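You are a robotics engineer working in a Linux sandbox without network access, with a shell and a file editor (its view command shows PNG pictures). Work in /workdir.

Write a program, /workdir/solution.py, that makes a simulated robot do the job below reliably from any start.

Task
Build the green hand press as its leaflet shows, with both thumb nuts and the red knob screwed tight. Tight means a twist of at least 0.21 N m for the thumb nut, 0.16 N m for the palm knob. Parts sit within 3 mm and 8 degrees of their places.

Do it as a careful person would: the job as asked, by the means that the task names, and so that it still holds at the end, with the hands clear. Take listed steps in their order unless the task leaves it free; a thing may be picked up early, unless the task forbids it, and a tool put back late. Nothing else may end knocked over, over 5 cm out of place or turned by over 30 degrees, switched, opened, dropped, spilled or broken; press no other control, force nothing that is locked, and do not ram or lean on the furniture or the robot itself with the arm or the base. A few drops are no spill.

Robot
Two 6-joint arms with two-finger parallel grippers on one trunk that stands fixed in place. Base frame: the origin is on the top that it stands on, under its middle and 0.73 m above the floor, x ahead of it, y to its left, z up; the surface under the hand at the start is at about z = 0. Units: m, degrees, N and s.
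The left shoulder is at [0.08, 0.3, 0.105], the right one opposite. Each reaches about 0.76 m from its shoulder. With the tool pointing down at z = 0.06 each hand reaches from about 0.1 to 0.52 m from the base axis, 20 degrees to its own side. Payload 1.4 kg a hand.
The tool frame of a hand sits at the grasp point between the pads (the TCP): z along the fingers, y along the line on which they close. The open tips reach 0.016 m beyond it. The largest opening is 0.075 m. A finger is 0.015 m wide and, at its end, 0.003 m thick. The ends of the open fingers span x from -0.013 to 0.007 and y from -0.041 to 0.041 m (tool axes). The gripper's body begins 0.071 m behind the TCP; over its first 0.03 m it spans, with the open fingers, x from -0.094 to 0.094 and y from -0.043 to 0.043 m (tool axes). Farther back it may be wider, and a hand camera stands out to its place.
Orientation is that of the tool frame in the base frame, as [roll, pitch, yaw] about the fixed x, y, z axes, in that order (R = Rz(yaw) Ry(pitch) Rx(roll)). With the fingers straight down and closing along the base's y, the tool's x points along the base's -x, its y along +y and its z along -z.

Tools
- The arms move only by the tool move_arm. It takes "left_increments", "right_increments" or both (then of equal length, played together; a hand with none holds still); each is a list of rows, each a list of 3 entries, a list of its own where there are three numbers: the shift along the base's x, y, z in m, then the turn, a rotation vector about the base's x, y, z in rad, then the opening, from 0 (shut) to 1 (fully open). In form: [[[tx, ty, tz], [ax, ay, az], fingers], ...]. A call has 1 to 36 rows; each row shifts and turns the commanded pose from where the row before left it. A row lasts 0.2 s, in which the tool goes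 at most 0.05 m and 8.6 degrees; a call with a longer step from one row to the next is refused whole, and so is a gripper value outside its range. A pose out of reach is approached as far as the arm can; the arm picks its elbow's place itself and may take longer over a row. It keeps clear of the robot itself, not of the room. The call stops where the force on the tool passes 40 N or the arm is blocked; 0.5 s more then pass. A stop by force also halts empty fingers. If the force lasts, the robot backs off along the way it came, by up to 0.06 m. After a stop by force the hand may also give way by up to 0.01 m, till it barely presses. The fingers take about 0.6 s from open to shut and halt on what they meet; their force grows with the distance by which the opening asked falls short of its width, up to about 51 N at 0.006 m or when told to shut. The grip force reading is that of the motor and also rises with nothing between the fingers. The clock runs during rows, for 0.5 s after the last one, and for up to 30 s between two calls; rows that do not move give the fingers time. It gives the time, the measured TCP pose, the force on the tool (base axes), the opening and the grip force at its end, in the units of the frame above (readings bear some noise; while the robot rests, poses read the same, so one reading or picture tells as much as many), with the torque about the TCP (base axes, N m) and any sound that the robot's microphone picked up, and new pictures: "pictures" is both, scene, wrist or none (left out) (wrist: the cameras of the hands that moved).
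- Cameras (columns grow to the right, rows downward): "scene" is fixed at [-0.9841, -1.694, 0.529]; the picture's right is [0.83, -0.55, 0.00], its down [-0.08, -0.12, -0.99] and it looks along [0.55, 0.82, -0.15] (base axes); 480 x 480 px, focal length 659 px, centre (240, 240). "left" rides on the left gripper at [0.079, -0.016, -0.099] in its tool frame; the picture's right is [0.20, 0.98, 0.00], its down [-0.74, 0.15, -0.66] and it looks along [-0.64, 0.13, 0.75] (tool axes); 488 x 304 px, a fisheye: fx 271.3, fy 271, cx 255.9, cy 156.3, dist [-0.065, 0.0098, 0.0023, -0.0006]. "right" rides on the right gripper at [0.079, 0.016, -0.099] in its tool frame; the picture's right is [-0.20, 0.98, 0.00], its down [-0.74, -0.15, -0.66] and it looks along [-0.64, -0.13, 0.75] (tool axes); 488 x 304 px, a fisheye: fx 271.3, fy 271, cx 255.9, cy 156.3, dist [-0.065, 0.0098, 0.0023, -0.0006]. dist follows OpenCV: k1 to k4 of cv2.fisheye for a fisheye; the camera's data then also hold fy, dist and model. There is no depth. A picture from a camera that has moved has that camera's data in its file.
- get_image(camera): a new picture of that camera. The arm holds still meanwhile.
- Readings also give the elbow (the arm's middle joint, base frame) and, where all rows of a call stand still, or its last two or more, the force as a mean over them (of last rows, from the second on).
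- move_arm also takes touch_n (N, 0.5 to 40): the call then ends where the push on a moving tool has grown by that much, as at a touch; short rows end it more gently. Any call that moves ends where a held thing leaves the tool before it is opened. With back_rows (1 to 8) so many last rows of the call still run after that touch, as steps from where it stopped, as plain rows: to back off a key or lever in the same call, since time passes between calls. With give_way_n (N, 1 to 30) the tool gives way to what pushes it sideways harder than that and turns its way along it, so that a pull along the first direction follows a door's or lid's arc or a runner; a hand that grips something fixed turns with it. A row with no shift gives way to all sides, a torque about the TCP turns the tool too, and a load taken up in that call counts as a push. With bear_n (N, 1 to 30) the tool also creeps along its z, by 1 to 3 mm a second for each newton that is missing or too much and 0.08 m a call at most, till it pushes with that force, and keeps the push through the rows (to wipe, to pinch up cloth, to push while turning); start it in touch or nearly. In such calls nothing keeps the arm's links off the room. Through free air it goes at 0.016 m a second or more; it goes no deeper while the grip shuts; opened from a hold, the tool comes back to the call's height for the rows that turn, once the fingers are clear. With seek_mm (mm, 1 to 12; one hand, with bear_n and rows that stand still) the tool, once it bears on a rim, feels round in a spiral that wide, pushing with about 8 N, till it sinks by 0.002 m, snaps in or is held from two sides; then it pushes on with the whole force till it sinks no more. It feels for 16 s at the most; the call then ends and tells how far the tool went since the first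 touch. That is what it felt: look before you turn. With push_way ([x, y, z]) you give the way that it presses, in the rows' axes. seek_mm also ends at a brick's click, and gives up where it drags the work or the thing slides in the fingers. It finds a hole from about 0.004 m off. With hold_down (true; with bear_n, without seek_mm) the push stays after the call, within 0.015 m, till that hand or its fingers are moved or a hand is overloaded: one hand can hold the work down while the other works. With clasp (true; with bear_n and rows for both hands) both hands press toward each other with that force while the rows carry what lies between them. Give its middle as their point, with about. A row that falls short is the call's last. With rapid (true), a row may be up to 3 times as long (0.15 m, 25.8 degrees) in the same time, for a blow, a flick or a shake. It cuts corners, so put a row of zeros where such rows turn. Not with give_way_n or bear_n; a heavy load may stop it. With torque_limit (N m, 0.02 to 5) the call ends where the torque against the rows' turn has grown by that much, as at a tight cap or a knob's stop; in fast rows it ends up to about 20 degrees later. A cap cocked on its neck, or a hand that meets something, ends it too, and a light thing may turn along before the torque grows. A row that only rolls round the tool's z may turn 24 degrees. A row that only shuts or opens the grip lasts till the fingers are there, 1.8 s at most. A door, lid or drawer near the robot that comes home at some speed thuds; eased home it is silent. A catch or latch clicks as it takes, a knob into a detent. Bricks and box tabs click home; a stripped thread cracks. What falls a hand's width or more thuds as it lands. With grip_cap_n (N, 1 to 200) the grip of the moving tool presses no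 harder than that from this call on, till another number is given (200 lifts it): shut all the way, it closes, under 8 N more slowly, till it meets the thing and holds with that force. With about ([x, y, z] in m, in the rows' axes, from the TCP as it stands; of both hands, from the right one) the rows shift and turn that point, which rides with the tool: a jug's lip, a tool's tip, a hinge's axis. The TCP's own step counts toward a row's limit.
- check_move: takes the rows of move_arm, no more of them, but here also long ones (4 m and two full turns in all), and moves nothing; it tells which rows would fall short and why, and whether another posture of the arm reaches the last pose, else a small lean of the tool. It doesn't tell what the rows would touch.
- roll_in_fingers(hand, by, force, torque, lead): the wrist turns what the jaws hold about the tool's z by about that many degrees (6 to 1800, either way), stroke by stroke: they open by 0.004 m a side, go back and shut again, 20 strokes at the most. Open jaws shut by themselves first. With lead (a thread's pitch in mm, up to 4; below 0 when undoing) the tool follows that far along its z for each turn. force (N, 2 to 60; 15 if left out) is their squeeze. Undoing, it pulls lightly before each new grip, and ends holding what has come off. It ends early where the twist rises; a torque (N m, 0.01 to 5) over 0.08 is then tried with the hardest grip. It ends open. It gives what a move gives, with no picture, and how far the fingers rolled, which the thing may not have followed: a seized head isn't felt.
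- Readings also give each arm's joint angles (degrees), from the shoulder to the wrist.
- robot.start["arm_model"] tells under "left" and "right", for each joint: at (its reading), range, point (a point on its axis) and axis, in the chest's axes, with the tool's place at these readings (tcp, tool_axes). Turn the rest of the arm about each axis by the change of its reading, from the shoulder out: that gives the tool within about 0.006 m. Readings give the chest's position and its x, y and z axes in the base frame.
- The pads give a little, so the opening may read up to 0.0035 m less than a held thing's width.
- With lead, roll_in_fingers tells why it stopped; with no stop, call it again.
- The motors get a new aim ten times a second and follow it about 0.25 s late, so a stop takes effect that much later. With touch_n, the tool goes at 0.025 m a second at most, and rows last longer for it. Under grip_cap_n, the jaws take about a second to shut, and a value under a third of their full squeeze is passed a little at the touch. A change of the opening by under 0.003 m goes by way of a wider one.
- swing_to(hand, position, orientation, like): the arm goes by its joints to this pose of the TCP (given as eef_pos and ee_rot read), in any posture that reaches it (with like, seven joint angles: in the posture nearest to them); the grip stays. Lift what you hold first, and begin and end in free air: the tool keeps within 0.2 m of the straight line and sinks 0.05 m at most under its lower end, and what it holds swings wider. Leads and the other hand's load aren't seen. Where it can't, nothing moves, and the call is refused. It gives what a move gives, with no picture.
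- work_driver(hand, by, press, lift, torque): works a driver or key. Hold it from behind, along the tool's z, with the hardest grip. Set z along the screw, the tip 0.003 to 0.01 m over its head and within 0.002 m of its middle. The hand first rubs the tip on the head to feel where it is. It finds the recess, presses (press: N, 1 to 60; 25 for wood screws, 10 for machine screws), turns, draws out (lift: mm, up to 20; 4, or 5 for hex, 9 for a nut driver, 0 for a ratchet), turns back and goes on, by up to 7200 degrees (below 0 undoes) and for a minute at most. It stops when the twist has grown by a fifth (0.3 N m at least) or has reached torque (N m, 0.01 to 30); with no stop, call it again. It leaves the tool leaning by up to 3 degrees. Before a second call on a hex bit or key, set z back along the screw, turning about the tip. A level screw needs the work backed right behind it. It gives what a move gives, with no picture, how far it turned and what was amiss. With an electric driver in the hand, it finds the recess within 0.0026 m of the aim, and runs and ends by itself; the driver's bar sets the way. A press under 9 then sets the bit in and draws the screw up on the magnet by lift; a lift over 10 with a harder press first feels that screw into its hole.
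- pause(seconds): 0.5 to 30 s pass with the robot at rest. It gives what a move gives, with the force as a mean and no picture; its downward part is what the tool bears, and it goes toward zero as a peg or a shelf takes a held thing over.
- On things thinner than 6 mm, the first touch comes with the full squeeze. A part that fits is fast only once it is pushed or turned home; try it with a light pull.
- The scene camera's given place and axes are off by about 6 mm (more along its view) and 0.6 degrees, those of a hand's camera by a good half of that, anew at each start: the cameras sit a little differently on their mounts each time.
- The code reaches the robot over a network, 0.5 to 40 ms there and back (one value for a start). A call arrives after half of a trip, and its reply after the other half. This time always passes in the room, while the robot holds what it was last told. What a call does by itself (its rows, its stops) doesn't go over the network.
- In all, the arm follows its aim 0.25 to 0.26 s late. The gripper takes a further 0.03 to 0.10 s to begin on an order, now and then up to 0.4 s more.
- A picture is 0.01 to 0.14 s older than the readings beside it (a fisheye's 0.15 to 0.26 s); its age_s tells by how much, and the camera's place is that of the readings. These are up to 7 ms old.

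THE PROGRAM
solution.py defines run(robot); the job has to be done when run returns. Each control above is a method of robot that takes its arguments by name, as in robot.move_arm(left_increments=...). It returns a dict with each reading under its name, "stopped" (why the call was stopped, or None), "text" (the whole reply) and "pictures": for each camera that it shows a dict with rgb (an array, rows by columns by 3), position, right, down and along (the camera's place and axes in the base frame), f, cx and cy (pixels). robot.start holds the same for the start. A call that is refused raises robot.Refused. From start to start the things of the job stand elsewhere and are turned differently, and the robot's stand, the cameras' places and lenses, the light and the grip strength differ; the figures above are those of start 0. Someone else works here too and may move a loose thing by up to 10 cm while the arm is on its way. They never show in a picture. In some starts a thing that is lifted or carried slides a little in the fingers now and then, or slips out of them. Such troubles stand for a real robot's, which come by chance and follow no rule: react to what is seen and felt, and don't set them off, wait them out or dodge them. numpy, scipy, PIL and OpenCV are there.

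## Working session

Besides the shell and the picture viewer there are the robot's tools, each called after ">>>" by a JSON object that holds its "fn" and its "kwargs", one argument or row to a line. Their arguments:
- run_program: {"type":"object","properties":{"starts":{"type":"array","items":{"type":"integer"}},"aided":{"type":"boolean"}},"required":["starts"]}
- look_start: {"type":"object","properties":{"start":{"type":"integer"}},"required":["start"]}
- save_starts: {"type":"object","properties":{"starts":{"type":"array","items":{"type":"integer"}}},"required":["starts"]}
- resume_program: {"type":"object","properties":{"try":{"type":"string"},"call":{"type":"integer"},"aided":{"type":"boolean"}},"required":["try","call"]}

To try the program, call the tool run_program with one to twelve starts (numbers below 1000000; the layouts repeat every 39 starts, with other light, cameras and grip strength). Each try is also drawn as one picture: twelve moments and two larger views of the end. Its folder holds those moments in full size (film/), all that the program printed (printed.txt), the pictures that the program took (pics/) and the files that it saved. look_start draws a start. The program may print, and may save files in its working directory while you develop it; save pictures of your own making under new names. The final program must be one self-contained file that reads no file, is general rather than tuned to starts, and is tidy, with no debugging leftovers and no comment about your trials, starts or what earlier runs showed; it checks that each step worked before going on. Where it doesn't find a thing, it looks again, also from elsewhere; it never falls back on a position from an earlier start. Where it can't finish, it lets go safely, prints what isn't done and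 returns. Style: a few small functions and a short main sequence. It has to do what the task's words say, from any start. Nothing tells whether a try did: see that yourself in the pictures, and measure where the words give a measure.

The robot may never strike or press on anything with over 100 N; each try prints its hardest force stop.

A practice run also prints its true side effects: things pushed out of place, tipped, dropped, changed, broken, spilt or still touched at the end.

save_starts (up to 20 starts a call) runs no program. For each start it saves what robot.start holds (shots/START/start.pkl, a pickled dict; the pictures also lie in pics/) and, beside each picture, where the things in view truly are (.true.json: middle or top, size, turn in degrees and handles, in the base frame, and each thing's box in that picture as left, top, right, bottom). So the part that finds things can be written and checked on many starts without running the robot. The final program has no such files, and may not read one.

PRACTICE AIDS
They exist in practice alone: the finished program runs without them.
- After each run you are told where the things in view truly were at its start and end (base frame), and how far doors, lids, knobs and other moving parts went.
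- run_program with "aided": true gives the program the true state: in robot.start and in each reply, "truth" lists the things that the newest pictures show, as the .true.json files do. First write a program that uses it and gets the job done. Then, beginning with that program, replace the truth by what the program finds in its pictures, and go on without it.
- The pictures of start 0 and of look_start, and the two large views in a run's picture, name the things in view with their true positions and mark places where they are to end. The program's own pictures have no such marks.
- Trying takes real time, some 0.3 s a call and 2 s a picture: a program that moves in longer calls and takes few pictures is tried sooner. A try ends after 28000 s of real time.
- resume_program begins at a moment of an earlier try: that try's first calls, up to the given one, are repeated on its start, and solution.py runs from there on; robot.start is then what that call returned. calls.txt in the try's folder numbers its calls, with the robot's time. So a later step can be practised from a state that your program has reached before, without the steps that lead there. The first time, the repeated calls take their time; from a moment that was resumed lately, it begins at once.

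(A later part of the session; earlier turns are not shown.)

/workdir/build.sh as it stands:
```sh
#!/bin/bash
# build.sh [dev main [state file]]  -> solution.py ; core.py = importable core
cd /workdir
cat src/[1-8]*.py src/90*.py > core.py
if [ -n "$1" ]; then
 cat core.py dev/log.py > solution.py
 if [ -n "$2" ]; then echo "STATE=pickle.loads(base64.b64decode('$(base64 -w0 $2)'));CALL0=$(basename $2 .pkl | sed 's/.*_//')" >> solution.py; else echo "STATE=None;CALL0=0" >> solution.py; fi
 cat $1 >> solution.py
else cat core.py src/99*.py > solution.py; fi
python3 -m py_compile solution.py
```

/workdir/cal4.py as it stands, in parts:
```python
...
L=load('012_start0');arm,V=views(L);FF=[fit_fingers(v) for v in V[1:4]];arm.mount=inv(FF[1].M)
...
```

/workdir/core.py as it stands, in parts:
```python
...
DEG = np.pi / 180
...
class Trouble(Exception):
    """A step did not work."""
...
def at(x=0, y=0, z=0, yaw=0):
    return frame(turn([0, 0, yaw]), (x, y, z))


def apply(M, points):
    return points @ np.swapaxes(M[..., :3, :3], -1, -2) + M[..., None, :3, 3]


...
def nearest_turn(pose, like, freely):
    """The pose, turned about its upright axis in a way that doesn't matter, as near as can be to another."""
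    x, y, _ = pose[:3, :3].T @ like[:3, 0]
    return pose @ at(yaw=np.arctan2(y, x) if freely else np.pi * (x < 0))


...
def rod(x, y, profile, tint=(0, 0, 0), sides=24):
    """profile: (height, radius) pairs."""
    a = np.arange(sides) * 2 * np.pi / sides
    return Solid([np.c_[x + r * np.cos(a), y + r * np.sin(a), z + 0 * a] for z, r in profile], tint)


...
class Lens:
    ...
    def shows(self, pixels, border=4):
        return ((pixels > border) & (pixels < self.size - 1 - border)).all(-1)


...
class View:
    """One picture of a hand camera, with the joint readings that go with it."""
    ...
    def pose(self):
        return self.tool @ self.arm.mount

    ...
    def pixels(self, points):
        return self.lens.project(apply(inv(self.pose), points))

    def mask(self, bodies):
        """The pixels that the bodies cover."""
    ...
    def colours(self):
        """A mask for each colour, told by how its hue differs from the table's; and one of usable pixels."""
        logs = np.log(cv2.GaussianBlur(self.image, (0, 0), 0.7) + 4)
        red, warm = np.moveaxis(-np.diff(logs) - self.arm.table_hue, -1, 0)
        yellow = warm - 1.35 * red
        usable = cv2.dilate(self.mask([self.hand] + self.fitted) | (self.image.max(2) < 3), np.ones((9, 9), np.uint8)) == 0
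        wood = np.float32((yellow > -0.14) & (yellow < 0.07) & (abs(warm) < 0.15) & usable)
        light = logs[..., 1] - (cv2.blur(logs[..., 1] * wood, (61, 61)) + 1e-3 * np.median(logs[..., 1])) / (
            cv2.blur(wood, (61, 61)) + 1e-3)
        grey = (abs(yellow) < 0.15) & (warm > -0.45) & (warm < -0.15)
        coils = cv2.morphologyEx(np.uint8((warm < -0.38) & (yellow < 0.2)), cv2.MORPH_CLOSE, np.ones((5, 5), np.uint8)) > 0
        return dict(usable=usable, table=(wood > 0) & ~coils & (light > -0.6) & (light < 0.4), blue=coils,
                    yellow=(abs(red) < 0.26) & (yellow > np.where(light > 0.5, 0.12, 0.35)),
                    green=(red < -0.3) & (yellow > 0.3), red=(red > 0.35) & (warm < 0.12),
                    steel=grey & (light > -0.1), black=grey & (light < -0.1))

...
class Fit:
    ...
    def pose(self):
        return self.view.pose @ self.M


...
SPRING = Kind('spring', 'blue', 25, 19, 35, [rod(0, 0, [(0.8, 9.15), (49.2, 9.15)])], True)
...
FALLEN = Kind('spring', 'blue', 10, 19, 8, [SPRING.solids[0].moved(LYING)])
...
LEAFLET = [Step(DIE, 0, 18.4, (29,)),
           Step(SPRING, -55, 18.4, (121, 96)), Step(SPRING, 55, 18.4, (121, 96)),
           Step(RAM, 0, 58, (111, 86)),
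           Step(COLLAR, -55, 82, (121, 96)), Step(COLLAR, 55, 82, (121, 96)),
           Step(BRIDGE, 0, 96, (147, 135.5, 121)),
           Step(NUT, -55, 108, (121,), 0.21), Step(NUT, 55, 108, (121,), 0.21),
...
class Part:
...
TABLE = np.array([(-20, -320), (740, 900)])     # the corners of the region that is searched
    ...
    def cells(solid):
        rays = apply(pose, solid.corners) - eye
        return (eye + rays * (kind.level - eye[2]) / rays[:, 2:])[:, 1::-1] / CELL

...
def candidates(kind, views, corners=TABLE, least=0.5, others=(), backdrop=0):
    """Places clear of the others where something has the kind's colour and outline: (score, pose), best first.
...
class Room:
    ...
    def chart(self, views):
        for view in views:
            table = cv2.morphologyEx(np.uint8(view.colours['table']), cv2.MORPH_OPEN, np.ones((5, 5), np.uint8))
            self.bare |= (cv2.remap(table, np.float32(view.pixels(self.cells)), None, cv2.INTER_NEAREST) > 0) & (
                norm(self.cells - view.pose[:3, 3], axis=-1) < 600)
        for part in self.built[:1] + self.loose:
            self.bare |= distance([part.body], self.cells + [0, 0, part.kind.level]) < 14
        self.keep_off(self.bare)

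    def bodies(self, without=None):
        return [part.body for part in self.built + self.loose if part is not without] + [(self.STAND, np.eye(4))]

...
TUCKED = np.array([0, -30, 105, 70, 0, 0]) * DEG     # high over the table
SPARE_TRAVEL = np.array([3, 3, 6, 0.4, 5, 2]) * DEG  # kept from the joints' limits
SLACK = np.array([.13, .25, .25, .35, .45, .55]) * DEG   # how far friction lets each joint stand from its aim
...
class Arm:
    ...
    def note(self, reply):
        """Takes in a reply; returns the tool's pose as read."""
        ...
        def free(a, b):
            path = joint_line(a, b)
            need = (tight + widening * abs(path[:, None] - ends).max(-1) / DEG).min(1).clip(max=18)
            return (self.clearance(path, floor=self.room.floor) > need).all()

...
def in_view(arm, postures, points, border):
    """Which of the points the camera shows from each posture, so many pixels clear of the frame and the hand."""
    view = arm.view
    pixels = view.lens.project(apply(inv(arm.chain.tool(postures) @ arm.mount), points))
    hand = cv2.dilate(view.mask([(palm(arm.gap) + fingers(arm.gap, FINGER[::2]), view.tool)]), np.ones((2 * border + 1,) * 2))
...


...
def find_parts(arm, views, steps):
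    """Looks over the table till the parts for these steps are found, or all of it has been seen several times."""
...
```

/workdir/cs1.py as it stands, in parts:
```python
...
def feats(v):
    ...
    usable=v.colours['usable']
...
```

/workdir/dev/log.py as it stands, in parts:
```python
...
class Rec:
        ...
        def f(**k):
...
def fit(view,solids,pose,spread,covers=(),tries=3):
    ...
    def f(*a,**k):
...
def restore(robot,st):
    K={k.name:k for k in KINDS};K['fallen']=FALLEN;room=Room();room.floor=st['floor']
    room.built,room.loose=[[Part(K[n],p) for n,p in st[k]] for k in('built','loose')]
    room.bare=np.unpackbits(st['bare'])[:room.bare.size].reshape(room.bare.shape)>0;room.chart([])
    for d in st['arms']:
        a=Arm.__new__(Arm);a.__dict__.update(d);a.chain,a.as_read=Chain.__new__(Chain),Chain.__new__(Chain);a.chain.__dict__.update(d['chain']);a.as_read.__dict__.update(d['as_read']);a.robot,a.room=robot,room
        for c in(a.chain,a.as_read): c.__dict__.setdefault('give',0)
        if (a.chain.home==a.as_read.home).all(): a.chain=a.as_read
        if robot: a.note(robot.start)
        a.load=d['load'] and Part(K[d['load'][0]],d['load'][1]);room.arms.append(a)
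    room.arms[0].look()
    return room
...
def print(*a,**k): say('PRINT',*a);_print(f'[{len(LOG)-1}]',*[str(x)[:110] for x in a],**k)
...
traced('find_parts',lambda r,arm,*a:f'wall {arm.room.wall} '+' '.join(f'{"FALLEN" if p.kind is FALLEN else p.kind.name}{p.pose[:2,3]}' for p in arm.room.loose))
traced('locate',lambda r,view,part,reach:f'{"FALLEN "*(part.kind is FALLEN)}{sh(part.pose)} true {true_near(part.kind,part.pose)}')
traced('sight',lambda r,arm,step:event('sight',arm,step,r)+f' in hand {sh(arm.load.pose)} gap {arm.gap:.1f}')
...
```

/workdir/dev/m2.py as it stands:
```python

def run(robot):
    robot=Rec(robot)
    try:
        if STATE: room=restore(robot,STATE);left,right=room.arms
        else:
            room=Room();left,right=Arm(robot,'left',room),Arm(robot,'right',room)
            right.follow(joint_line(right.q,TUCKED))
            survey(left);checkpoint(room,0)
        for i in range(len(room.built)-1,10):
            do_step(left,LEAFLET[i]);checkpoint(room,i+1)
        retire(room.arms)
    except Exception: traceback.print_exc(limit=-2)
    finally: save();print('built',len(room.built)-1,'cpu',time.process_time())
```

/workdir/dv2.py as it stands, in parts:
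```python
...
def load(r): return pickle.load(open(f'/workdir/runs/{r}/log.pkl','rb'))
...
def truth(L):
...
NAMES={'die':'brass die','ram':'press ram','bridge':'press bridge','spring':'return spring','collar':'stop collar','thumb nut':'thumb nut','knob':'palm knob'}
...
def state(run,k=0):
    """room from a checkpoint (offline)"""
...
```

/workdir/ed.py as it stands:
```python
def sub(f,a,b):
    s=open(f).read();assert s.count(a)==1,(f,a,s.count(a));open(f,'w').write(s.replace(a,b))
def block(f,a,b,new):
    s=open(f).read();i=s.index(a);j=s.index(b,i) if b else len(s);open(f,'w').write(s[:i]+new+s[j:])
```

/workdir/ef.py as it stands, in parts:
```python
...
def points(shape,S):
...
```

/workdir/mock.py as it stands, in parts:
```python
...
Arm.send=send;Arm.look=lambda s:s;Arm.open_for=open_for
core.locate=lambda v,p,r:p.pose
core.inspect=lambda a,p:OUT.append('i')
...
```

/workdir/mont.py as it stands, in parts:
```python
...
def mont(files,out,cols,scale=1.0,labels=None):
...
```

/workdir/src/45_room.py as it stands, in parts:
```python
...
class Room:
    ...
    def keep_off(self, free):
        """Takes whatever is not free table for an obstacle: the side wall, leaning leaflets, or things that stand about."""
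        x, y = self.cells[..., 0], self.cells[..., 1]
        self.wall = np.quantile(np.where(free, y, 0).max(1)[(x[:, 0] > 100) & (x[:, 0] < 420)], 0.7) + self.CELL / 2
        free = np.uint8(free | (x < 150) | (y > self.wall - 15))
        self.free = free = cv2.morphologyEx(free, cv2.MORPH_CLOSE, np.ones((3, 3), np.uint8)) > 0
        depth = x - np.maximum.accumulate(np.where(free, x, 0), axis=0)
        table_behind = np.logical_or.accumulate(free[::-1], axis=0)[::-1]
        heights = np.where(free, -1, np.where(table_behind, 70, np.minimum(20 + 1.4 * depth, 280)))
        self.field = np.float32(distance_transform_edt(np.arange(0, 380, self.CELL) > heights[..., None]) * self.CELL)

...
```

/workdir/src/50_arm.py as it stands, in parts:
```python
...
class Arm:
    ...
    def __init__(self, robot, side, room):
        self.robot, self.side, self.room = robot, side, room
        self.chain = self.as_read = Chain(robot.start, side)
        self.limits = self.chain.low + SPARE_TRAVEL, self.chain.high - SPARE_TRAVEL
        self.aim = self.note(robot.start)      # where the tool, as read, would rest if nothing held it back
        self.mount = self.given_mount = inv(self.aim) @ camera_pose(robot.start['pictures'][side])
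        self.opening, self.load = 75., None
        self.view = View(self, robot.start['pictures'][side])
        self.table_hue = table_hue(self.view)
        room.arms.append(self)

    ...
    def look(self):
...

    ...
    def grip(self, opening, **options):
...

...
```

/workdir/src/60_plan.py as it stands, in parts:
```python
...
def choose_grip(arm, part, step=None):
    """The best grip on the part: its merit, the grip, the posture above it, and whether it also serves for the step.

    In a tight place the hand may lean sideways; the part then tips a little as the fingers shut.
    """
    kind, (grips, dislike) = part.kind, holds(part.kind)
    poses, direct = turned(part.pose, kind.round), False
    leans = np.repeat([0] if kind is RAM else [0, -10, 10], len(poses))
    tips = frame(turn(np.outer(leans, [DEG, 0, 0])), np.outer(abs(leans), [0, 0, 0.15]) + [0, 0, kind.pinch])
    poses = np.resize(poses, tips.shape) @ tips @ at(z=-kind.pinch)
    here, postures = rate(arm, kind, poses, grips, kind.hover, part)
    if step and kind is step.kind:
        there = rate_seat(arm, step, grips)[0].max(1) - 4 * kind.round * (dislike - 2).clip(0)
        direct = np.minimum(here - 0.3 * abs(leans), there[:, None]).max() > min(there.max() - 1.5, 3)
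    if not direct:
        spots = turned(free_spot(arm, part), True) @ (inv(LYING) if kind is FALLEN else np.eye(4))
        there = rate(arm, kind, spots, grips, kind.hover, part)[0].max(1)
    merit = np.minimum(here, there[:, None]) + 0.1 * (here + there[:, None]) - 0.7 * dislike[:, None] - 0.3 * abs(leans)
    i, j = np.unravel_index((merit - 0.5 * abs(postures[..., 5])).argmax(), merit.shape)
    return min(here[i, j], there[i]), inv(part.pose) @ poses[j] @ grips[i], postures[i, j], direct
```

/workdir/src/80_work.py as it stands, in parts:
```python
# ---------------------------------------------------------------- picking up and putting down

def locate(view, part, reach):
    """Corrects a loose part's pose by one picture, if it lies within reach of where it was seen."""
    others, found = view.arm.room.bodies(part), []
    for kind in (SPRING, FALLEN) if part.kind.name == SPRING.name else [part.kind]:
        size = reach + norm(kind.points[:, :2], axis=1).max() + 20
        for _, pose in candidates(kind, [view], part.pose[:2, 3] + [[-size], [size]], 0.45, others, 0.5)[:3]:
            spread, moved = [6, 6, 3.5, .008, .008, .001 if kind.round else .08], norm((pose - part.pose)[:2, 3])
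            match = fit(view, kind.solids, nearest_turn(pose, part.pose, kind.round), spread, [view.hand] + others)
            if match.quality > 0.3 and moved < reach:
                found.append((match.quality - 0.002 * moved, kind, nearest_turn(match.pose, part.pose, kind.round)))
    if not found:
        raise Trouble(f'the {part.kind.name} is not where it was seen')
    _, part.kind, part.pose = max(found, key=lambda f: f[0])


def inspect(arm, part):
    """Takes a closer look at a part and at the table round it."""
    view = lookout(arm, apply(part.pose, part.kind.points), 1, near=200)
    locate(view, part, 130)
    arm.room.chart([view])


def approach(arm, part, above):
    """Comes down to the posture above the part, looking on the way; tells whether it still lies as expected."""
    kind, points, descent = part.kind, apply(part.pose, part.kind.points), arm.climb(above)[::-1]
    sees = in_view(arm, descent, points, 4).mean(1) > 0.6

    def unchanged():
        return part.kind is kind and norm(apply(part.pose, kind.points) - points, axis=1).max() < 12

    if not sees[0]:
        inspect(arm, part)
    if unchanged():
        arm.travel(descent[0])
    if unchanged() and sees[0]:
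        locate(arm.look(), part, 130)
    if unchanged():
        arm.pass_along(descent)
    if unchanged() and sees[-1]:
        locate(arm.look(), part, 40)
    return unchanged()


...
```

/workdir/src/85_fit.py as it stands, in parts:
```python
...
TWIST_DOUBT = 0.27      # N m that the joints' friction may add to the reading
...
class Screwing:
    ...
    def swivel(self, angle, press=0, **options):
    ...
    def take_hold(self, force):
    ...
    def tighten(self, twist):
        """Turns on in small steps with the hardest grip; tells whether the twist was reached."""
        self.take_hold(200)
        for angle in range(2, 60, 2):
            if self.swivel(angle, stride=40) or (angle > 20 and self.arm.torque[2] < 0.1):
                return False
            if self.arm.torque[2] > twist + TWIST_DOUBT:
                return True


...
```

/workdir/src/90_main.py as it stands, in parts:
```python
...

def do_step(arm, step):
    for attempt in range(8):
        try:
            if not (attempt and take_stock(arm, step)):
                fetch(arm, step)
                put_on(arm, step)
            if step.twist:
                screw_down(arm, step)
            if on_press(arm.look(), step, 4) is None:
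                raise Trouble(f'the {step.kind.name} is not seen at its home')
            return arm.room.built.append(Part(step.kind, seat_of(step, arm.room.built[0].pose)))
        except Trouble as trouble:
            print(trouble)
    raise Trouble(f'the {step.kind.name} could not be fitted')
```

View /workdir/tmp/a.png

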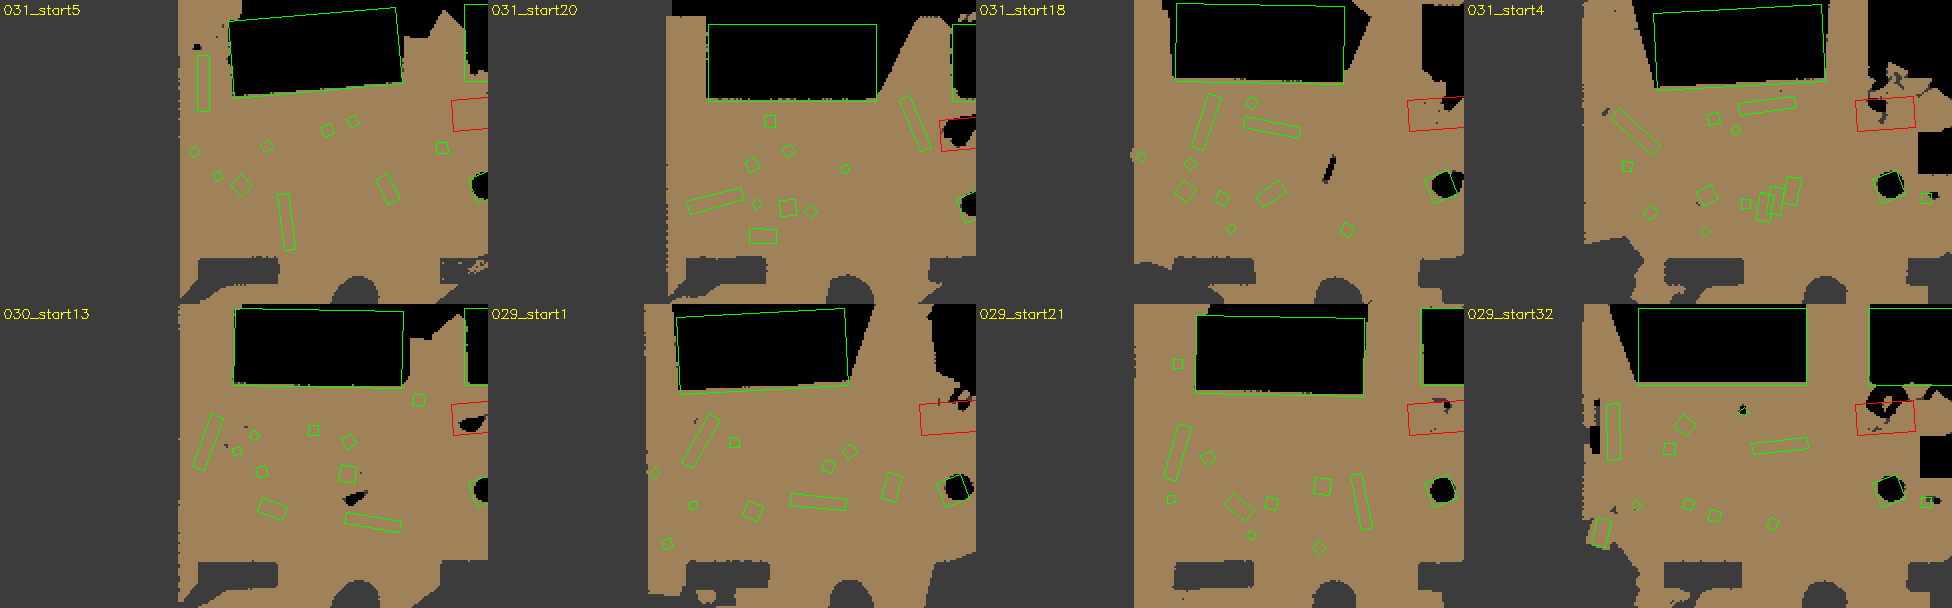

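```bash
cd /workdir; export OMP_NUM_THREADS=1; cat > cs2.py <<'E'
import sys
from dv2 import *
from core import *
exec(open('cs1.py').read().split('D=[]')[0].split('from core import *')[1])
D=[]
for r in sorted(glob.glob('runs/03[01]_*')+glob.glob('runs/029_*')):
    r=r[5:];L=load(r);room=state(r,0);arm=room.arms[0];T=truth(L[:60])
    x=[x for x in T if 'drum' in x['name']][0];P=at(*np.array(x['centre'][:2])*1000,0,x['yaw']*DEG)
    n0=int(glob.glob(f'runs/{r}/state_0_*')[0].split('_')[-1][:-4]);a=[];b=[]
    G=room.cells[(room.cells[...,0]>170)&(room.cells[...,0]<450)&(room.cells[...,1]<room.wall-20)&(room.cells[...,1]>x['centre'][1]*1000+120)]
    for i,e in enumerate(L[:n0]):
        if 'left_eef_pos' in e['o']: last=e['o']
        if e['call']!='get_image': continue
        arm.note(last);v=View(arm,e['o']['pictures']['left']);F=feats(v)
        m=(v.mask([([rod(0,0,[(10,30),(55,30)])],P)])>0)&v.colours['usable']
        if norm(v.pose[:3,3]-P[:3,3])<600 and v.lens.shows(v.pixels(P[None,:3,3]),5)[0]: a.append(F[m])
        u=v.pixels(G);u=u[v.lens.shows(u)].astype(int);b.append(F[u[:,1],u[:,0]][v.colours['table'][u[:,1],u[:,0]]])
    b=np.concatenate(b);print(r,x['size'])
    print('  table',np.percentile(b,[3,50,97],axis=0).T.round(2).tolist())
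    if a: a=np.concatenate(a);print('  drum ',np.percentile(a,[10,50,90],axis=0).T.round(2).tolist());D.append((r,a,b))
pickle.dump(D,open('tmp/drum.pkl','wb'))
E
python3 cs2.py
```

```text
029_start1 [0.144, 0.08, 0.062]
  table [[-0.05, -0.0, 0.03], [-0.1, -0.01, 0.04], [-0.05, -0.01, 0.03], [-0.28, 0.01, 0.12]]
  drum  [[-0.14, -0.12, -0.07], [-0.12, -0.09, -0.03], [0.02, 0.07, 0.11], [-0.31, 0.23, 0.42]]
029_start18 [0.144, 0.08, 0.062]
  table [[-0.05, -0.0, 0.02], [-0.1, -0.01, 0.03], [-0.04, -0.01, 0.02], [-0.23, 0.01, 0.11]]
  drum  [[-0.18, -0.16, -0.14], [-0.16, -0.15, -0.09], [0.05, 0.07, 0.1], [-0.12, 0.3, 0.51]]
029_start21 [0.144, 0.08, 0.062]
  table [[-0.05, -0.0, 0.01], [-0.1, -0.01, 0.02], [-0.04, -0.01, 0.02], [-0.25, 0.01, 0.11]]
  drum  [[-0.17, -0.15, 0.0], [-0.16, -0.13, 0.06], [0.04, 0.08, 0.12], [-0.6, 0.14, 0.5]]
029_start32 [0.144, 0.08, 0.062]
  table [[-0.05, -0.0, 0.02], [-0.1, -0.01, 0.03], [-0.04, -0.0, 0.02], [-0.24, 0.01, 0.09]]
  drum  [[-0.18, -0.16, -0.08], [-0.17, -0.14, -0.06], [0.03, 0.07, 0.09], [-0.23, 0.25, 0.46]]
030_start13 [0.144, 0.08, 0.062]
  table [[-0.04, -0.0, 0.02], [-0.08, -0.0, 0.03], [-0.03, -0.0, 0.02], [-0.24, 0.01, 0.1]]
  drum  [[-0.18, -0.15, -0.13], [-0.18, -0.15, -0.09], [0.03, 0.05, 0.09], [-0.1, 0.34, 0.58]]
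030_start18 [0.144, 0.08, 0.062]
  table [[-0.06, -0.01, 0.02], [-0.11, -0.02, 0.02], [-0.04, -0.01, 0.02], [-0.22, 0.01, 0.11]]
  drum  [[-0.18, -0.15, 0.01], [-0.16, -0.13, 0.07], [0.04, 0.08, 0.13], [-0.7, 0.16, 0.53]]
030_start20 [0.144, 0.08, 0.062]
  table [[-0.05, -0.0, 0.02], [-0.11, -0.01, 0.03], [-0.04, -0.01, 0.02], [-0.25, 0.01, 0.14]]
  drum  [[-0.18, -0.16, -0.01], [-0.17, -0.14, 0.01], [0.04, 0.08, 0.13], [-0.7, 0.29, 0.61]]
030_start5 [0.144, 0.08, 0.062]
  table [[-0.04, 0.0, 0.08], [-0.08, -0.0, 0.06], [-0.08, -0.01, 0.03], [-0.19, 0.01, 0.09]]
  drum  [[-0.09, -0.07, -0.04], [-0.08, -0.05, -0.01], [0.0, 0.04, 0.08], [-0.29, 0.09, 0.41]]
031_start18 [0.144, 0.08, 0.062]
  table [[-0.05, -0.01, 0.02], [-0.1, -0.01, 0.03], [-0.04, -0.01, 0.02], [-0.25, 0.01, 0.11]]
  drum  [[-0.17, -0.15, 0.02], [-0.15, -0.12, 0.09], [0.05, 0.08, 0.13], [-0.46, 0.19, 0.52]]
031_start20 [0.144, 0.08, 0.062]
  table [[-0.05, -0.0, 0.02], [-0.1, -0.0, 0.03], [-0.04, -0.0, 0.03], [-0.26, 0.01, 0.14]]
  drum  [[-0.18, -0.16, -0.1], [-0.18, -0.15, -0.08], [0.03, 0.07, 0.1], [-0.04, 0.37, 0.63]]
031_start4 [0.144, 0.08, 0.062]
  table [[-0.04, -0.0, 0.03], [-0.09, -0.01, 0.03], [-0.06, -0.01, 0.03], [-0.26, 0.02, 0.1]]
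  drum  [[-0.13, -0.11, 0.04], [-0.15, -0.12, 0.03], [-0.03, 0.02, 0.08], [-0.68, 0.01, 0.45]]
031_start5 [0.144, 0.08, 0.062]
  table [[-0.04, 0.0, 0.08], [-0.08, -0.0, 0.06], [-0.08, -0.01, 0.03], [-0.19, 0.01, 0.09]]
  drum  [[-0.09, -0.07, -0.04], [-0.08, -0.05, -0.01], [0.0, 0.04, 0.08], [-0.34, 0.09, 0.42]]
```

```bash
cd /workdir; export OMP_NUM_THREADS=1; python3 - <<'E'
from ed import *
sub('src/30_view.py',"""        grey = (abs(yellow) < 0.15) & (warm > -0.45) & (warm < -0.15)
""","""        grey = (abs(yellow) < 0.2) & (warm > -0.48)
""")
sub('src/30_view.py',"""        return dict(usable=usable, table=(wood > 0) & ~coils & (light > -0.6) & (light < 0.4), blue=coils,
""","""        table = (wood > 0) & ~coils & (light > -0.6) & (light < 0.4)
        return dict(usable=usable, table=table, bare=table & (red > -0.045), blue=coils,
""")
sub('src/30_view.py',"""steel=grey & (light > -0.1), black=grey & (light < -0.1))""",
"""steel=grey & (warm < -0.15) & (light > -0.1), black=grey & (warm < -0.15 - 0.2 * light) & (light < 0.3))""")
sub('src/45_room.py',"np.uint8(view.colours['table'])","np.uint8(view.colours['bare'])")
sub('src/50_arm.py',"[3, 3, 6, 0.4, 5, 2]) * DEG  # kept","[3, 3, 20, 0.4, 5, 2]) * DEG  # kept")
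E
./build.sh dev/m2.py; cat > mp2.py <<'E'
# redo the survey's find_parts offline, draw map
import sys
from dv2 import *
from core import *
import core
ims=[];lab=[]
for r in sys.argv[1:]:
    L=load(r);room=state(r,0);arm=room.arms[0];n0=int(glob.glob(f'runs/{r}/state_0_*')[0].split('_')[-1][:-4]);V=[]
    for i,e in enumerate(L[:n0+1]):
        if 'left_eef_pos' in e['o']: last=e['o']
        if e['call']=='get_image': arm.note(last);V.append(View(arm,e['o']['pictures']['left']))
    V=V[3:];room.bare[:]=0;core.scan=lambda *a:0;find_parts(arm,V,LEAFLET);T=truth(L[:n0]);err=[]
    im=np.zeros(room.free.shape+(3,),np.uint8);im[room.free]=(60,60,60);im[room.bare]=(90,130,160)
    im=cv2.resize(im,None,fx=2,fy=2,interpolation=cv2.INTER_NEAREST)
    for x in T:
        P=at(*np.array(x['centre'][:2])*1000,0,x['yaw']*DEG);a,b=np.array(x['size'][:2])*500
        c=apply(P,np.array([(a,b,0),(-a,b,0),(-a,-b,0),(a,-b,0)]))[:,:2]
        cv2.polylines(im,[np.int32((c-TABLE[0])[:,::-1]/2.5)],True,(0,0,255) if 'drum' in x['name'] else (0,255,0))
    for p in room.loose: err.append(min([norm(np.array(x['centre'][:2])*1000-p.pose[:2,3]) for x in T if x['name']==NAMES[p.kind.name]]+[999]))
    print(r,len(V),'wall',room.wall-[x['centre'][1]*1000+754 for x in T if 'drum' in x['name']][0],len(err),np.round(err),flush=True)
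    ims.append(im[::-1,::-1].copy());lab.append(r)
mont(ims,'tmp/a.png',4,1,lab)
E
python3 mp2.py 031_start5 031_start20 031_start18 031_start4 030_start13 029_start1 029_start21 029_start32
```

```text
031_start5 10 wall -2.5 10 [2. 1. 1. 2. 2. 2. 1. 2. 2. 2.]
031_start20 12 wall -2.5 10 [2. 3. 4. 1. 4. 2. 0. 5. 2. 2.]
031_start18 12 wall -2.5 10 [1. 2. 3. 2. 2. 4. 4. 3. 2. 2.]
031_start4 10 wall -7.5 10 [3. 1. 3. 2. 4. 3. 1. 3. 2. 1.]
030_start13 10 wall -2.5 10 [2. 1. 1. 3. 2. 2. 1. 4. 2. 2.]
029_start1 12 wall -2.5 10 [2. 5. 8. 2. 2. 3. 5. 5. 1. 2.]
029_start21 18 wall -2.5 10 [1. 4. 2. 2. 2. 0. 2. 2. 3. 2.]
029_start32 10 wall -7.5 10 [0. 1. 9. 2. 1. 3. 3. 2. 1. 1.]
```

View /workdir/tmp/a.png

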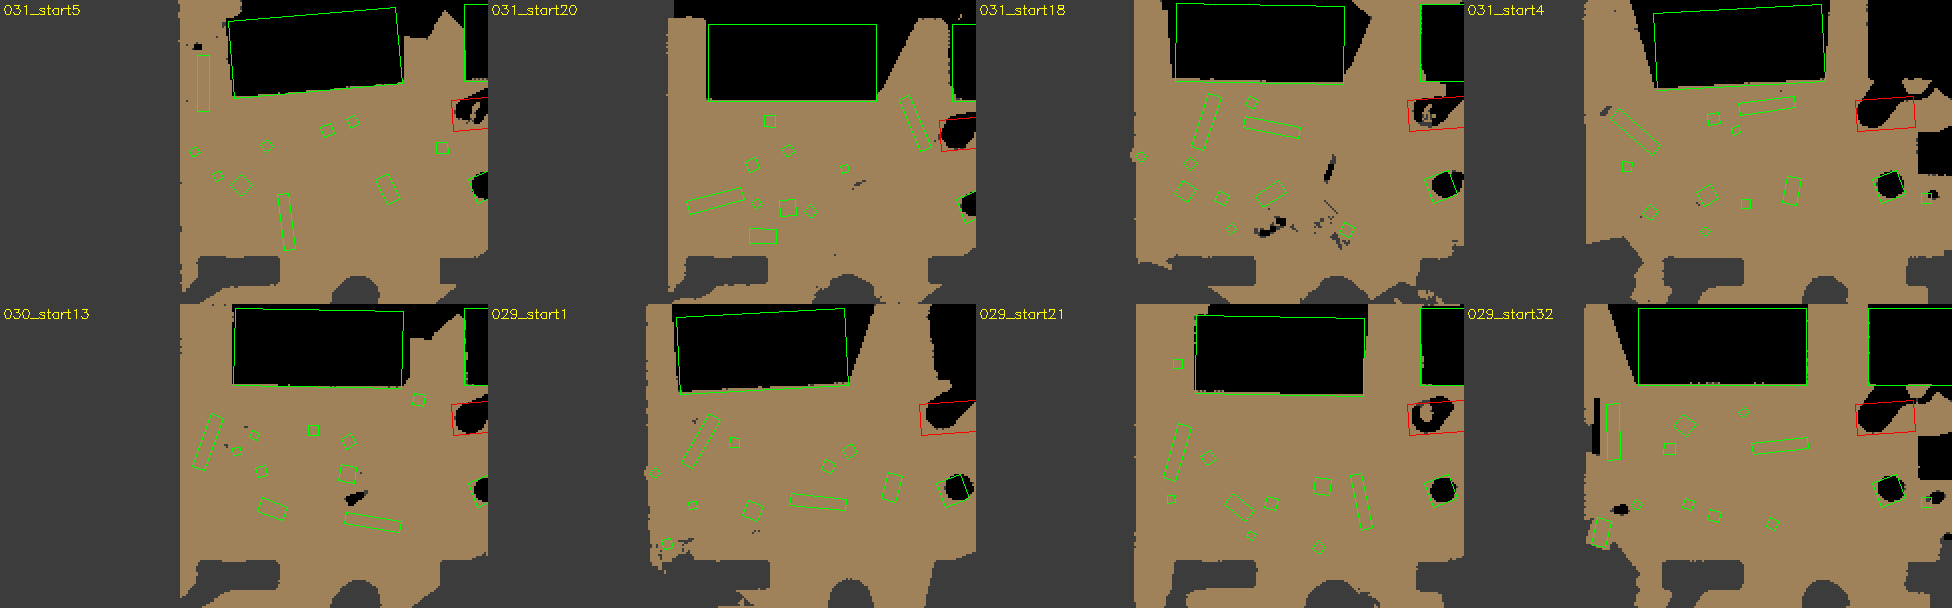

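```bash
cd /workdir; export OMP_NUM_THREADS=1; python3 - <<'E'
from ed import *
sub('src/45_room.py',"""        free = np.uint8(free | (x < 150) | (y > self.wall - 15))
        self.free = free = cv2.morphologyEx(free, cv2.MORPH_CLOSE, np.ones((3, 3), np.uint8)) > 0
""","""        _, patches = cv2.connectedComponents(np.uint8(free | (x < 150) | (y > self.wall - 15)), connectivity=4)
        self.free = free = cv2.morphologyEx(np.uint8(patches == patches[0, 0]), cv2.MORPH_CLOSE, np.ones((6, 6))) > 0
""".replace('(6, 6)','(5, 5)'))
E
./build.sh dev/m2.py; python3 mp2.py 031_start5 031_start20 031_start18 031_start4 030_start13 029_start1 029_start21 029_start32 >/dev/null
```

```text
(no output)
```

View /workdir/tmp/a.png

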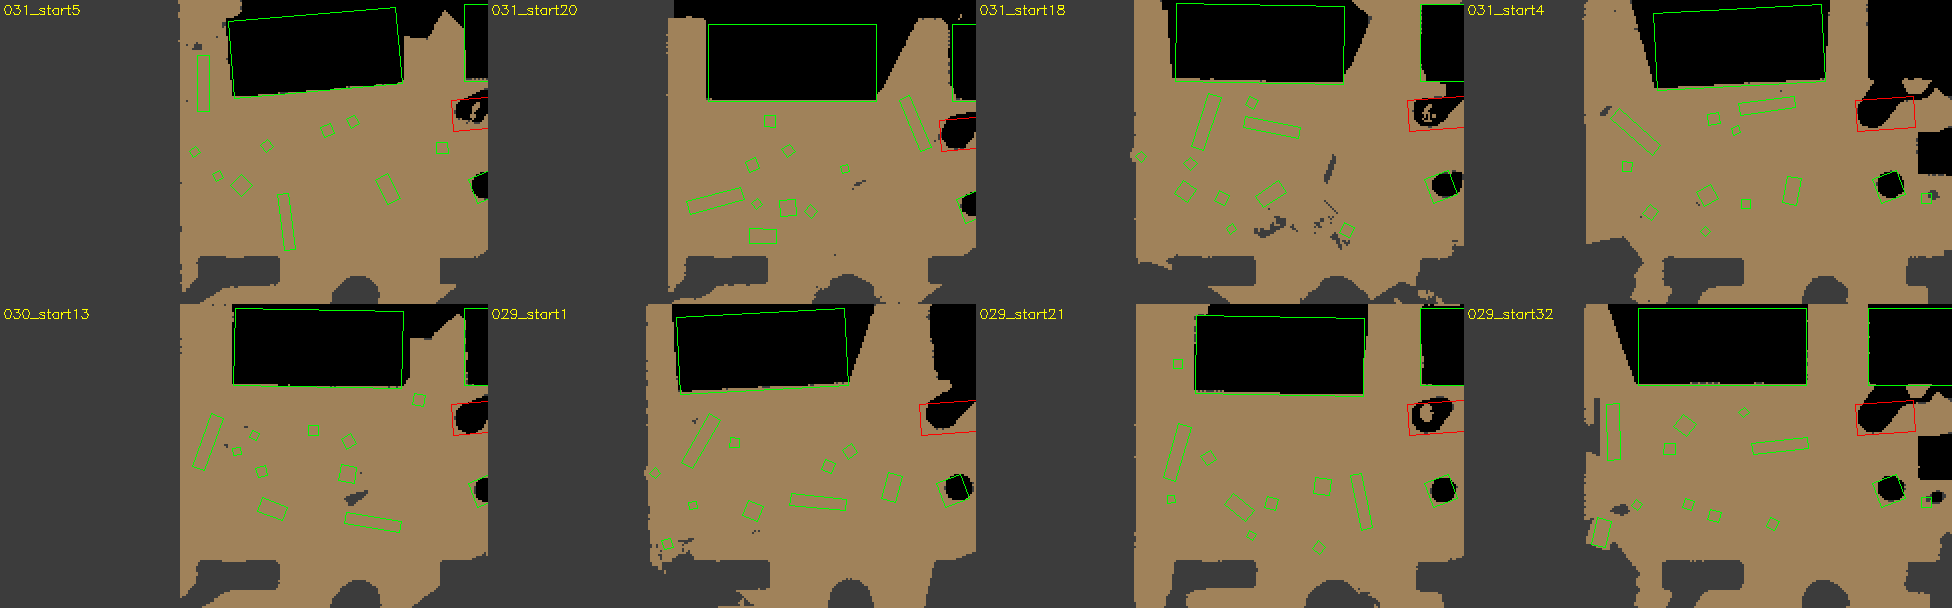

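```bash
cd /workdir; export OMP_NUM_THREADS=1; python3 - <<'E'
from ed import *
block('src/80_work.py','def locate','def inspect','''def locate(view, part):
    """Corrects a loose part's pose by one picture; it may have been moved, and a spring may have fallen over."""
    others, found = view.arm.room.bodies(part), []
    for kind in (SPRING, FALLEN) if part.kind.name == SPRING.name else [part.kind]:
        size = STRAY + norm(kind.points[:, :2], axis=1).max() + 20
        by_colour = candidates(kind, [view], part.pose[:2, 3] + [[-size], [size]], 0.45, others, 0.5)[:3]
        for least, pose in [(0.3, pose) for _, pose in by_colour] + [(0.62, part.pose)] * (kind is part.kind):
            spread, moved = [6, 6, 3.5, .008, .008, .001 if kind.round else .08], norm((pose - part.pose)[:2, 3])
            match = fit(view, kind.solids, nearest_turn(pose, part.pose, kind.round), spread, [view.hand] + others)
            if match.quality > least and match.size > 15 and moved < STRAY:
                found.append((match.quality - 0.002 * moved, kind, nearest_turn(match.pose, part.pose, kind.round)))
    if not found:
        raise Trouble(f'the {part.kind.name} is not where it was seen')
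    _, part.kind, part.pose = max(found, key=lambda f: f[0])


''')
sub('src/80_work.py',"picking up and putting down\n\n","picking up and putting down\n\nSTRAY = 130     # how far from where it was last seen a part is looked for\n\n\n")
sub('src/80_work.py',"locate(view, part, 130)","locate(view, part)")
sub('src/80_work.py',"locate(arm.look(), part, 130)","locate(arm.look(), part)")
sub('src/80_work.py',"locate(arm.look(), part, 40)","locate(arm.look(), part)")
sub('src/80_work.py',"""    sees = in_view(arm, descent, points, 4).mean(1) > 0.6
""","""    sees = in_view(arm, descent, points, 4).mean(1) > 0.6
    arm.tried.append(above)
""")
sub('src/50_arm.py',"self.opening, self.load = 75., None","self.opening, self.load, self.tried = 75., None, []")
sub('src/60_plan.py',"""    i, j = np.unravel_index((merit - 0.5""","""    merit -= sum(3 * np.exp(-(abs(postures - q).max(-1) / (15 * DEG)) ** 2) for q in arm.tried)
    i, j = np.unravel_index((merit - 0.5""")
sub('src/60_plan.py',"""the part then tips a little as the fingers shut.
""","""the part then tips a little as the fingers shut.
    Postures that have been tried for this step count against a grip.
""")
sub('src/90_main.py',"""def do_step(arm, step):
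""","""def do_step(arm, step):
    arm.tried = []
""")
sub('dev/log.py',"lambda r,view,part,reach:","lambda r,view,part:")
sub('dev/log.py',"a.robot,a.room=robot,room","a.robot,a.room,a.tried=robot,room,[]")
sub('mock.py',"lambda v,p,r:p.pose","lambda v,p:p.pose")
sub('mock.py',"        try:\n            fetch","        try:\n            left.tried=[];fetch")
E
./build.sh dev/m2.py; grep -n "def locate" -B6 -A3 src/80_work.py | head -20; for s in 18 4; do ./lg.sh 031_start$s 'zzz' 170 | grep -B14 'let_go' | grep -A14 'take_hold 200' | grep 'take_hold\|swivel' | sed 's/swivel to //' | cut -c1-125; done
```

```text
1-# ---------------------------------------------------------------- picking up and putting down
2-
3-STRAY = 130     # how far from where it was last seen a part is looked for
4-
5-
6:def locate(view, part):
7-    """Corrects a loose part's pose by one picture; it may have been moved, and a spring may have fallen over."""
8-    others, found = view.arm.room.bodies(part), []
9-    for kind in (SPRING, FALLEN) if part.kind.name == SPRING.name else [part.kind]:
[517] take_hold 200: [-0.89 -0.07 -0.69 -0.59] F [1.6 -1.8 -0.2] T [0.09, 0.11, -0.01] g 26.9/59.1
[518] 2: [-0.91 -0.12 -0.99 0.1 ] F [-4.3 -1.1 -0.1] T [-0.11, -0.36, 0.17] g 26.9/58.9 t913.8
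[519] 4: [-0.92 -0.19 -0.89 0.91] F [1.1 -2.7 0.6] T [0.15, 0.26, 0.17] g 26.9/59.1 t914.8
[520] 6: [-0.99 0. -0.78 3.41] F [-0.3 -2.1 0.4] T [0.03, 0.05, 0.12] g 26.9/58.6 t915.7
[521] 8: [-0.97 0.02 -0.88 5.3 ] F [-1.6 -1.3 0] T [-0.06, -0.21, 0.22] g 26.9/59.1 t916.7
[522] 10: [-0.91 0.23 -0.77 6.51] F [1.2 -3.5 -0.1] T [0.19, 0.41, 0.24] g 26.9/58.8 t917.6
[523] 12: [-1.11 0.35 -0.97 8.31] F [-1.9 -0.8 -0.1] T [0.07, 0.19, 0.23] g 26.9/58.3 t918.5
[524] 14: [-1.43 0.29 -0.97 11] F [-4.2 -0.7 0.5] T [-0.18, -0.43, 0.3] g 26.7/59.1 t919.5
[525] 16: [-0.63 0.25 -0.86 11.9 ] F [-3.7 -1.4 0.7] T [0.09, 0.04, 0.37] g 26.7/59.4 t920.4
[526] 18: [-0.47 0.4 -0.75 13.6 ] F [-2.1 -1.7 0.8] T [0.16, 0.26, 0.41] g 26.7/58.9 t921.4
[527] 20: [-0.72 0.53 -0.75 16.1 ] F [-4.2 -0.2 -0.5] T [-0.08, -0.3, 0.46] g 26.7/58.6 t922.3
[528] 22: [-0.78 0.52 -0.75 17.5 ] F [-5.1 -1.4 1] T [-0.01, -0.18, 0.52] g 26.7/59.1 t923.3
[672] take_hold 200: [-2.74 0.18 -0.35 -3.48] F [0.1 -0.6 0.1] T [0.03, -0.07, -0.01] g 26.9/59.4
[673] 2: [-2.75 0.17 -0.35 -3.28] F [-1.4 -0.9 -0.4] T [-0.05, -0.07, 0.11] g 26.9/59.0 t1199.0
[674] 4: [-2.88 0.16 -0.35 -2.68] F [1.1 -1.3 -0.4] T [-0.04, 0.3, 0.22] g 26.9/58.9 t1200.2
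[675] 6: [-2.75 0.22 -0.74 -0.18] F [-3. 0. -0.3] T [-0.01, -0.41, 0.35] g 26.9/59.2 t1201.3
[676] 8: [-2.62 0.32 -0.53 1.61] F [-2.6 -1.2 -0.2] T [0.0, -0.33, 0.37] g 26.9/58.9 t1202.5
[677] 10: [-2.94 0.52 -0.62 3.02] F [-1.5 -1.4 -0.3] T [0.0, -0.09, 0.35] g 26.9/58.4 t1203.7
[678] 12: [-2.63 0.56 -0.62 4.82] F [-1.9 -0.3 -0.6] T [0.05, 0.02, 0.45] g 26.9/58.3 t1204.8
[679] 14: [-2.89 0.67 -0.41 6.52] F [0.9 -1.3 0.4] T [0.08, 0.28, 0.43] g 26.9/59.0 t1206.0
[680] 16: [-2.85 0.7 -0.31 7.72] F [0.3 -1.4 -0.1] T [0.08, 0.4, 0.51] g 26.9/59.1 t1207.1
[810] take_hold 200: [-2.39 1.61 -0.56 -3.08] F [1.3 -1.4 0.8] T [0.03, 0.0, -0.06] g 39.1/58.6
[811] 2: [-2.31 1.62 -0.66 -2.78] F [0.4 -0.1 0] T [0.03, 0.01, 0.09] g 39.1/58.8 t1463.3
[812] 4: [-1.78 1.12 -0.56 -1.98] F [-2.1 -0.4 1] T [0.11, 0.09, 0.33] g 39.1/58.6 t1464.4
[813] 6: [-1.74 1.12 -0.56 -0.48] F [-1. -0.5 -0.6] T [0.07, 0.06, 0.35] g 39.1/58.4 t1465.6
[814] 8: [-1.65 1.22 -0.55 1.72] F [-1.6 -0.3 -0.1] T [0.09, 0.04, 0.34] g 39.1/58.3 t1466.8
[815] 10: [-1.72 1.24 -0.54 3.82] F [-0.8 -1.6 0.4] T [0.06, 0.1, 0.31] g 39.1/58.4 t1467.9
[816] 12: [-2.58 1.4 -0.34 4.52] F [-2.1 -0.7 -0.1] T [-0.09, 0.14, 0.5] g 39.3/59.0 t1469.1
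[619] take_hold 200: [-0.99 -0.14 0.72 -3.26] F [-2.4 -0.7 -0.2] T [-0.13, -0.21, -0.02] g 26.1/54.1
[620] 2: [-0.53 -0.63 0.7 -3.16] F [-2.4 -1. -0.2] T [-0.03, -0.27, 0.21] g 26.1/53.8 t1095.3
[621] 4: [-0.49 -0.57 0.69 -2.05] F [-2.2 -1.1 0] T [-0.03, -0.29, 0.26] g 26.4/53.8 t1096.5
[622] 6: [-1.15 -0.4 0.68 -0.05] F [-1. -0.5 0.4] T [-0.01, -0.17, 0.29] g 26.4/54.5 t1097.8
[623] 8: [-1.32 -0.43 0.56 1.05] F [0. -1.1 -0.2] T [0.08, 0.2, 0.33] g 26.4/54.0 t1098.9
[624] 10: [-1.37 -0.41 0.65 2.84] F [-1.4 -0.7 0.3] T [0.05, 0.11, 0.46] g 26.4/54.1 t1100.0
[625] 12: [-1.33 -0.41 0.63 4.65] F [-1.3 -1.3 -0.9] T [0.07, 0.0, 0.43] g 26.4/54.7 t1101.2
[626] 14: [-1.39 -0.26 0.61 6.55] F [-0.4 0.2 -0.3] T [0.0, 0.03, 0.49] g 26.4/54.4 t1102.3
[868] take_hold 200: [-1.24 1.02 -0.84 -2.37] F [1.6 0.9 2.1] T [0.01, 0.06, -0.09] g 39.0/53.9
[869] 2: [-1.26 1.01 -0.85 -2.07] F [-0.5 -0.3 -0.8] T [0.01, 0.01, 0.04] g 39.0/53.6 t1542.8
[870] 4: [-1.92 0.39 -0.66 -1.07] F [-1.5 -1.6 -0.3] T [0.07, 0.1, 0.25] g 39.0/53.7 t1543.8
[871] 6: [-1.76 0.38 -0.58 0.63] F [-1.1 -1. 0.2] T [0.05, -0.01, 0.26] g 39.0/53.9 t1545.0
[872] 8: [-1.82 0.37 -0.6 2.44] F [-2.2 -1.2 0.9] T [0.05, 0.02, 0.29] g 39.0/53.8 t1546.1
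[873] 10: [-2.07 0.28 -0.72 4.44] F [-1.7 -1.1 -0.7] T [0.1, 0.01, 0.33] g 39.0/53.6 t1547.3
[874] 12: [-2.21 0.98 -0.74 6.54] F [-1.1 -1.7 0.2] T [0.17, 0.06, 0.33] g 39.0/53.9 t1548.4
[875] 14: [-1.86 0.86 -0.46 8.54] F [-0.9 -1.4 -0.6] T [0.06, -0.01, 0.35] g 39.0/53.8 t1549.6
[876] 16: [-2.11 1.07 -0.37 10.04] F [-1.5 -1.1 -0.3] T [0.11, 0.08, 0.41] g 39.0/53.4 t1550.7
[877] 18: [-2.4 1.01 -0.47 10.24] F [-1.4 0. -0.4] T [0.09, 0.01, 0.72] g 39.0/53.8 t1551.9
```

```bash
cd /workdir; export OMP_NUM_THREADS=1; python3 - <<'E'
from ed import *
sub('src/85_fit.py',"""        self.take_hold(200)
        for angle in range(2, 60, 2):
            if self.swivel(angle, stride=40) or (angle > 20 and self.arm.torque[2] < 0.1):
                return False
            if self.arm.torque[2] > twist + TWIST_DOUBT:
""","""        self.take_hold(200)
        for angle in range(2, 60, 2):
            before = self.arm.torque[2]
            if self.swivel(angle, stride=40) or (angle > 20 and self.arm.torque[2] < 0.1):
                return False
            if (before + self.arm.torque[2]) / 2 > twist + TWIST_DOUBT:
""")
E
./build.sh dev/m2.py; (timeout 560 python3 mock.py 32 36 1 5 13 > tmp/m_a.txt 2>&1 &) ; timeout 560 python3 mock.py 2 21 33 14 27; sleep 15; cat tmp/m_a.txt
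```

```text
2 i die-1/-15> die6/20r ring8/15 ring8/15 blind i ram12/40 llar6/0 llar6/0 i idge12/20  nut7/0 stroke210/5  nut7/20 stroke210/0 knob5/0r> knob12/10 stroke170/5 61s
21 die7/20 ring9/-5 ring9/-5 ram12/0 llar6/10r llar6/0 idge12/0  nut7/0 stroke210/0  nut7/0 stroke210/0 knob12/0 stroke210/0 56s
33 i die3/20 ring9/-5 blind i ring4/55> ring9/-5 ram12/0 llar6/0 llar6/0 i idge12/30  nut7/0 stroke210/0  nut7/0 stroke210/0 knob12/0 stroke210/0 62s
14 i die7/20 ring8/-10 ring8/15 ram12/15 llar6/0 llar6/0 i idge0/0> i idge12/35  nut7/0 stroke210/0  nut6/15 stroke210/0 knob12/10 stroke140/5 53s
27 die5/20 ring9/-5 ring8/15 ram12/5 llar6/0 llar3/0r> llar6/0 idge10/0  nut7/0 stroke210/0  nut7/0 stroke210/0 knob12/5 stroke210/0 60s
32 die8/-30r> die7/20 ring9/-5 ring9/-5 ram11/5 llar6/0 llar6/0 idge12/0  nut7/0 stroke210/0  nut7/0 stroke210/0 knob12/0 stroke210/0 57s
36 die7/20r ring9/-5 ring9/-5 ram12/10 llar6/0 llar6/0 idge12/10  nut7/0 stroke210/0  nut7/0 stroke210/0 knob12/5 stroke210/0 63s
1 die7/20 ring9/-5 blind i ring7/55> ring8/15 ram12/5 llar6/0 llar6/-10 i idge12/15  nut7/0 stroke210/0  nut7/0 stroke210/0 knob12/10 stroke210/0 58s
5 die7/20 ring9/-5r ring9/-5 blind i ram12/45 llar6/0 llar6/0 idge12/5  nut7/0 stroke210/0  nut5/25 stroke210/0 knob12/5 stroke210/0 51s
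13 die7/20 ring9/-5 ring9/-5 ram12/0 llar6/0 llar6/0 idge12/10  nut7/0 stroke210/0 i  nut12/40>  nut7/0 stroke210/0 knob12/5 stroke210/0 60s
```

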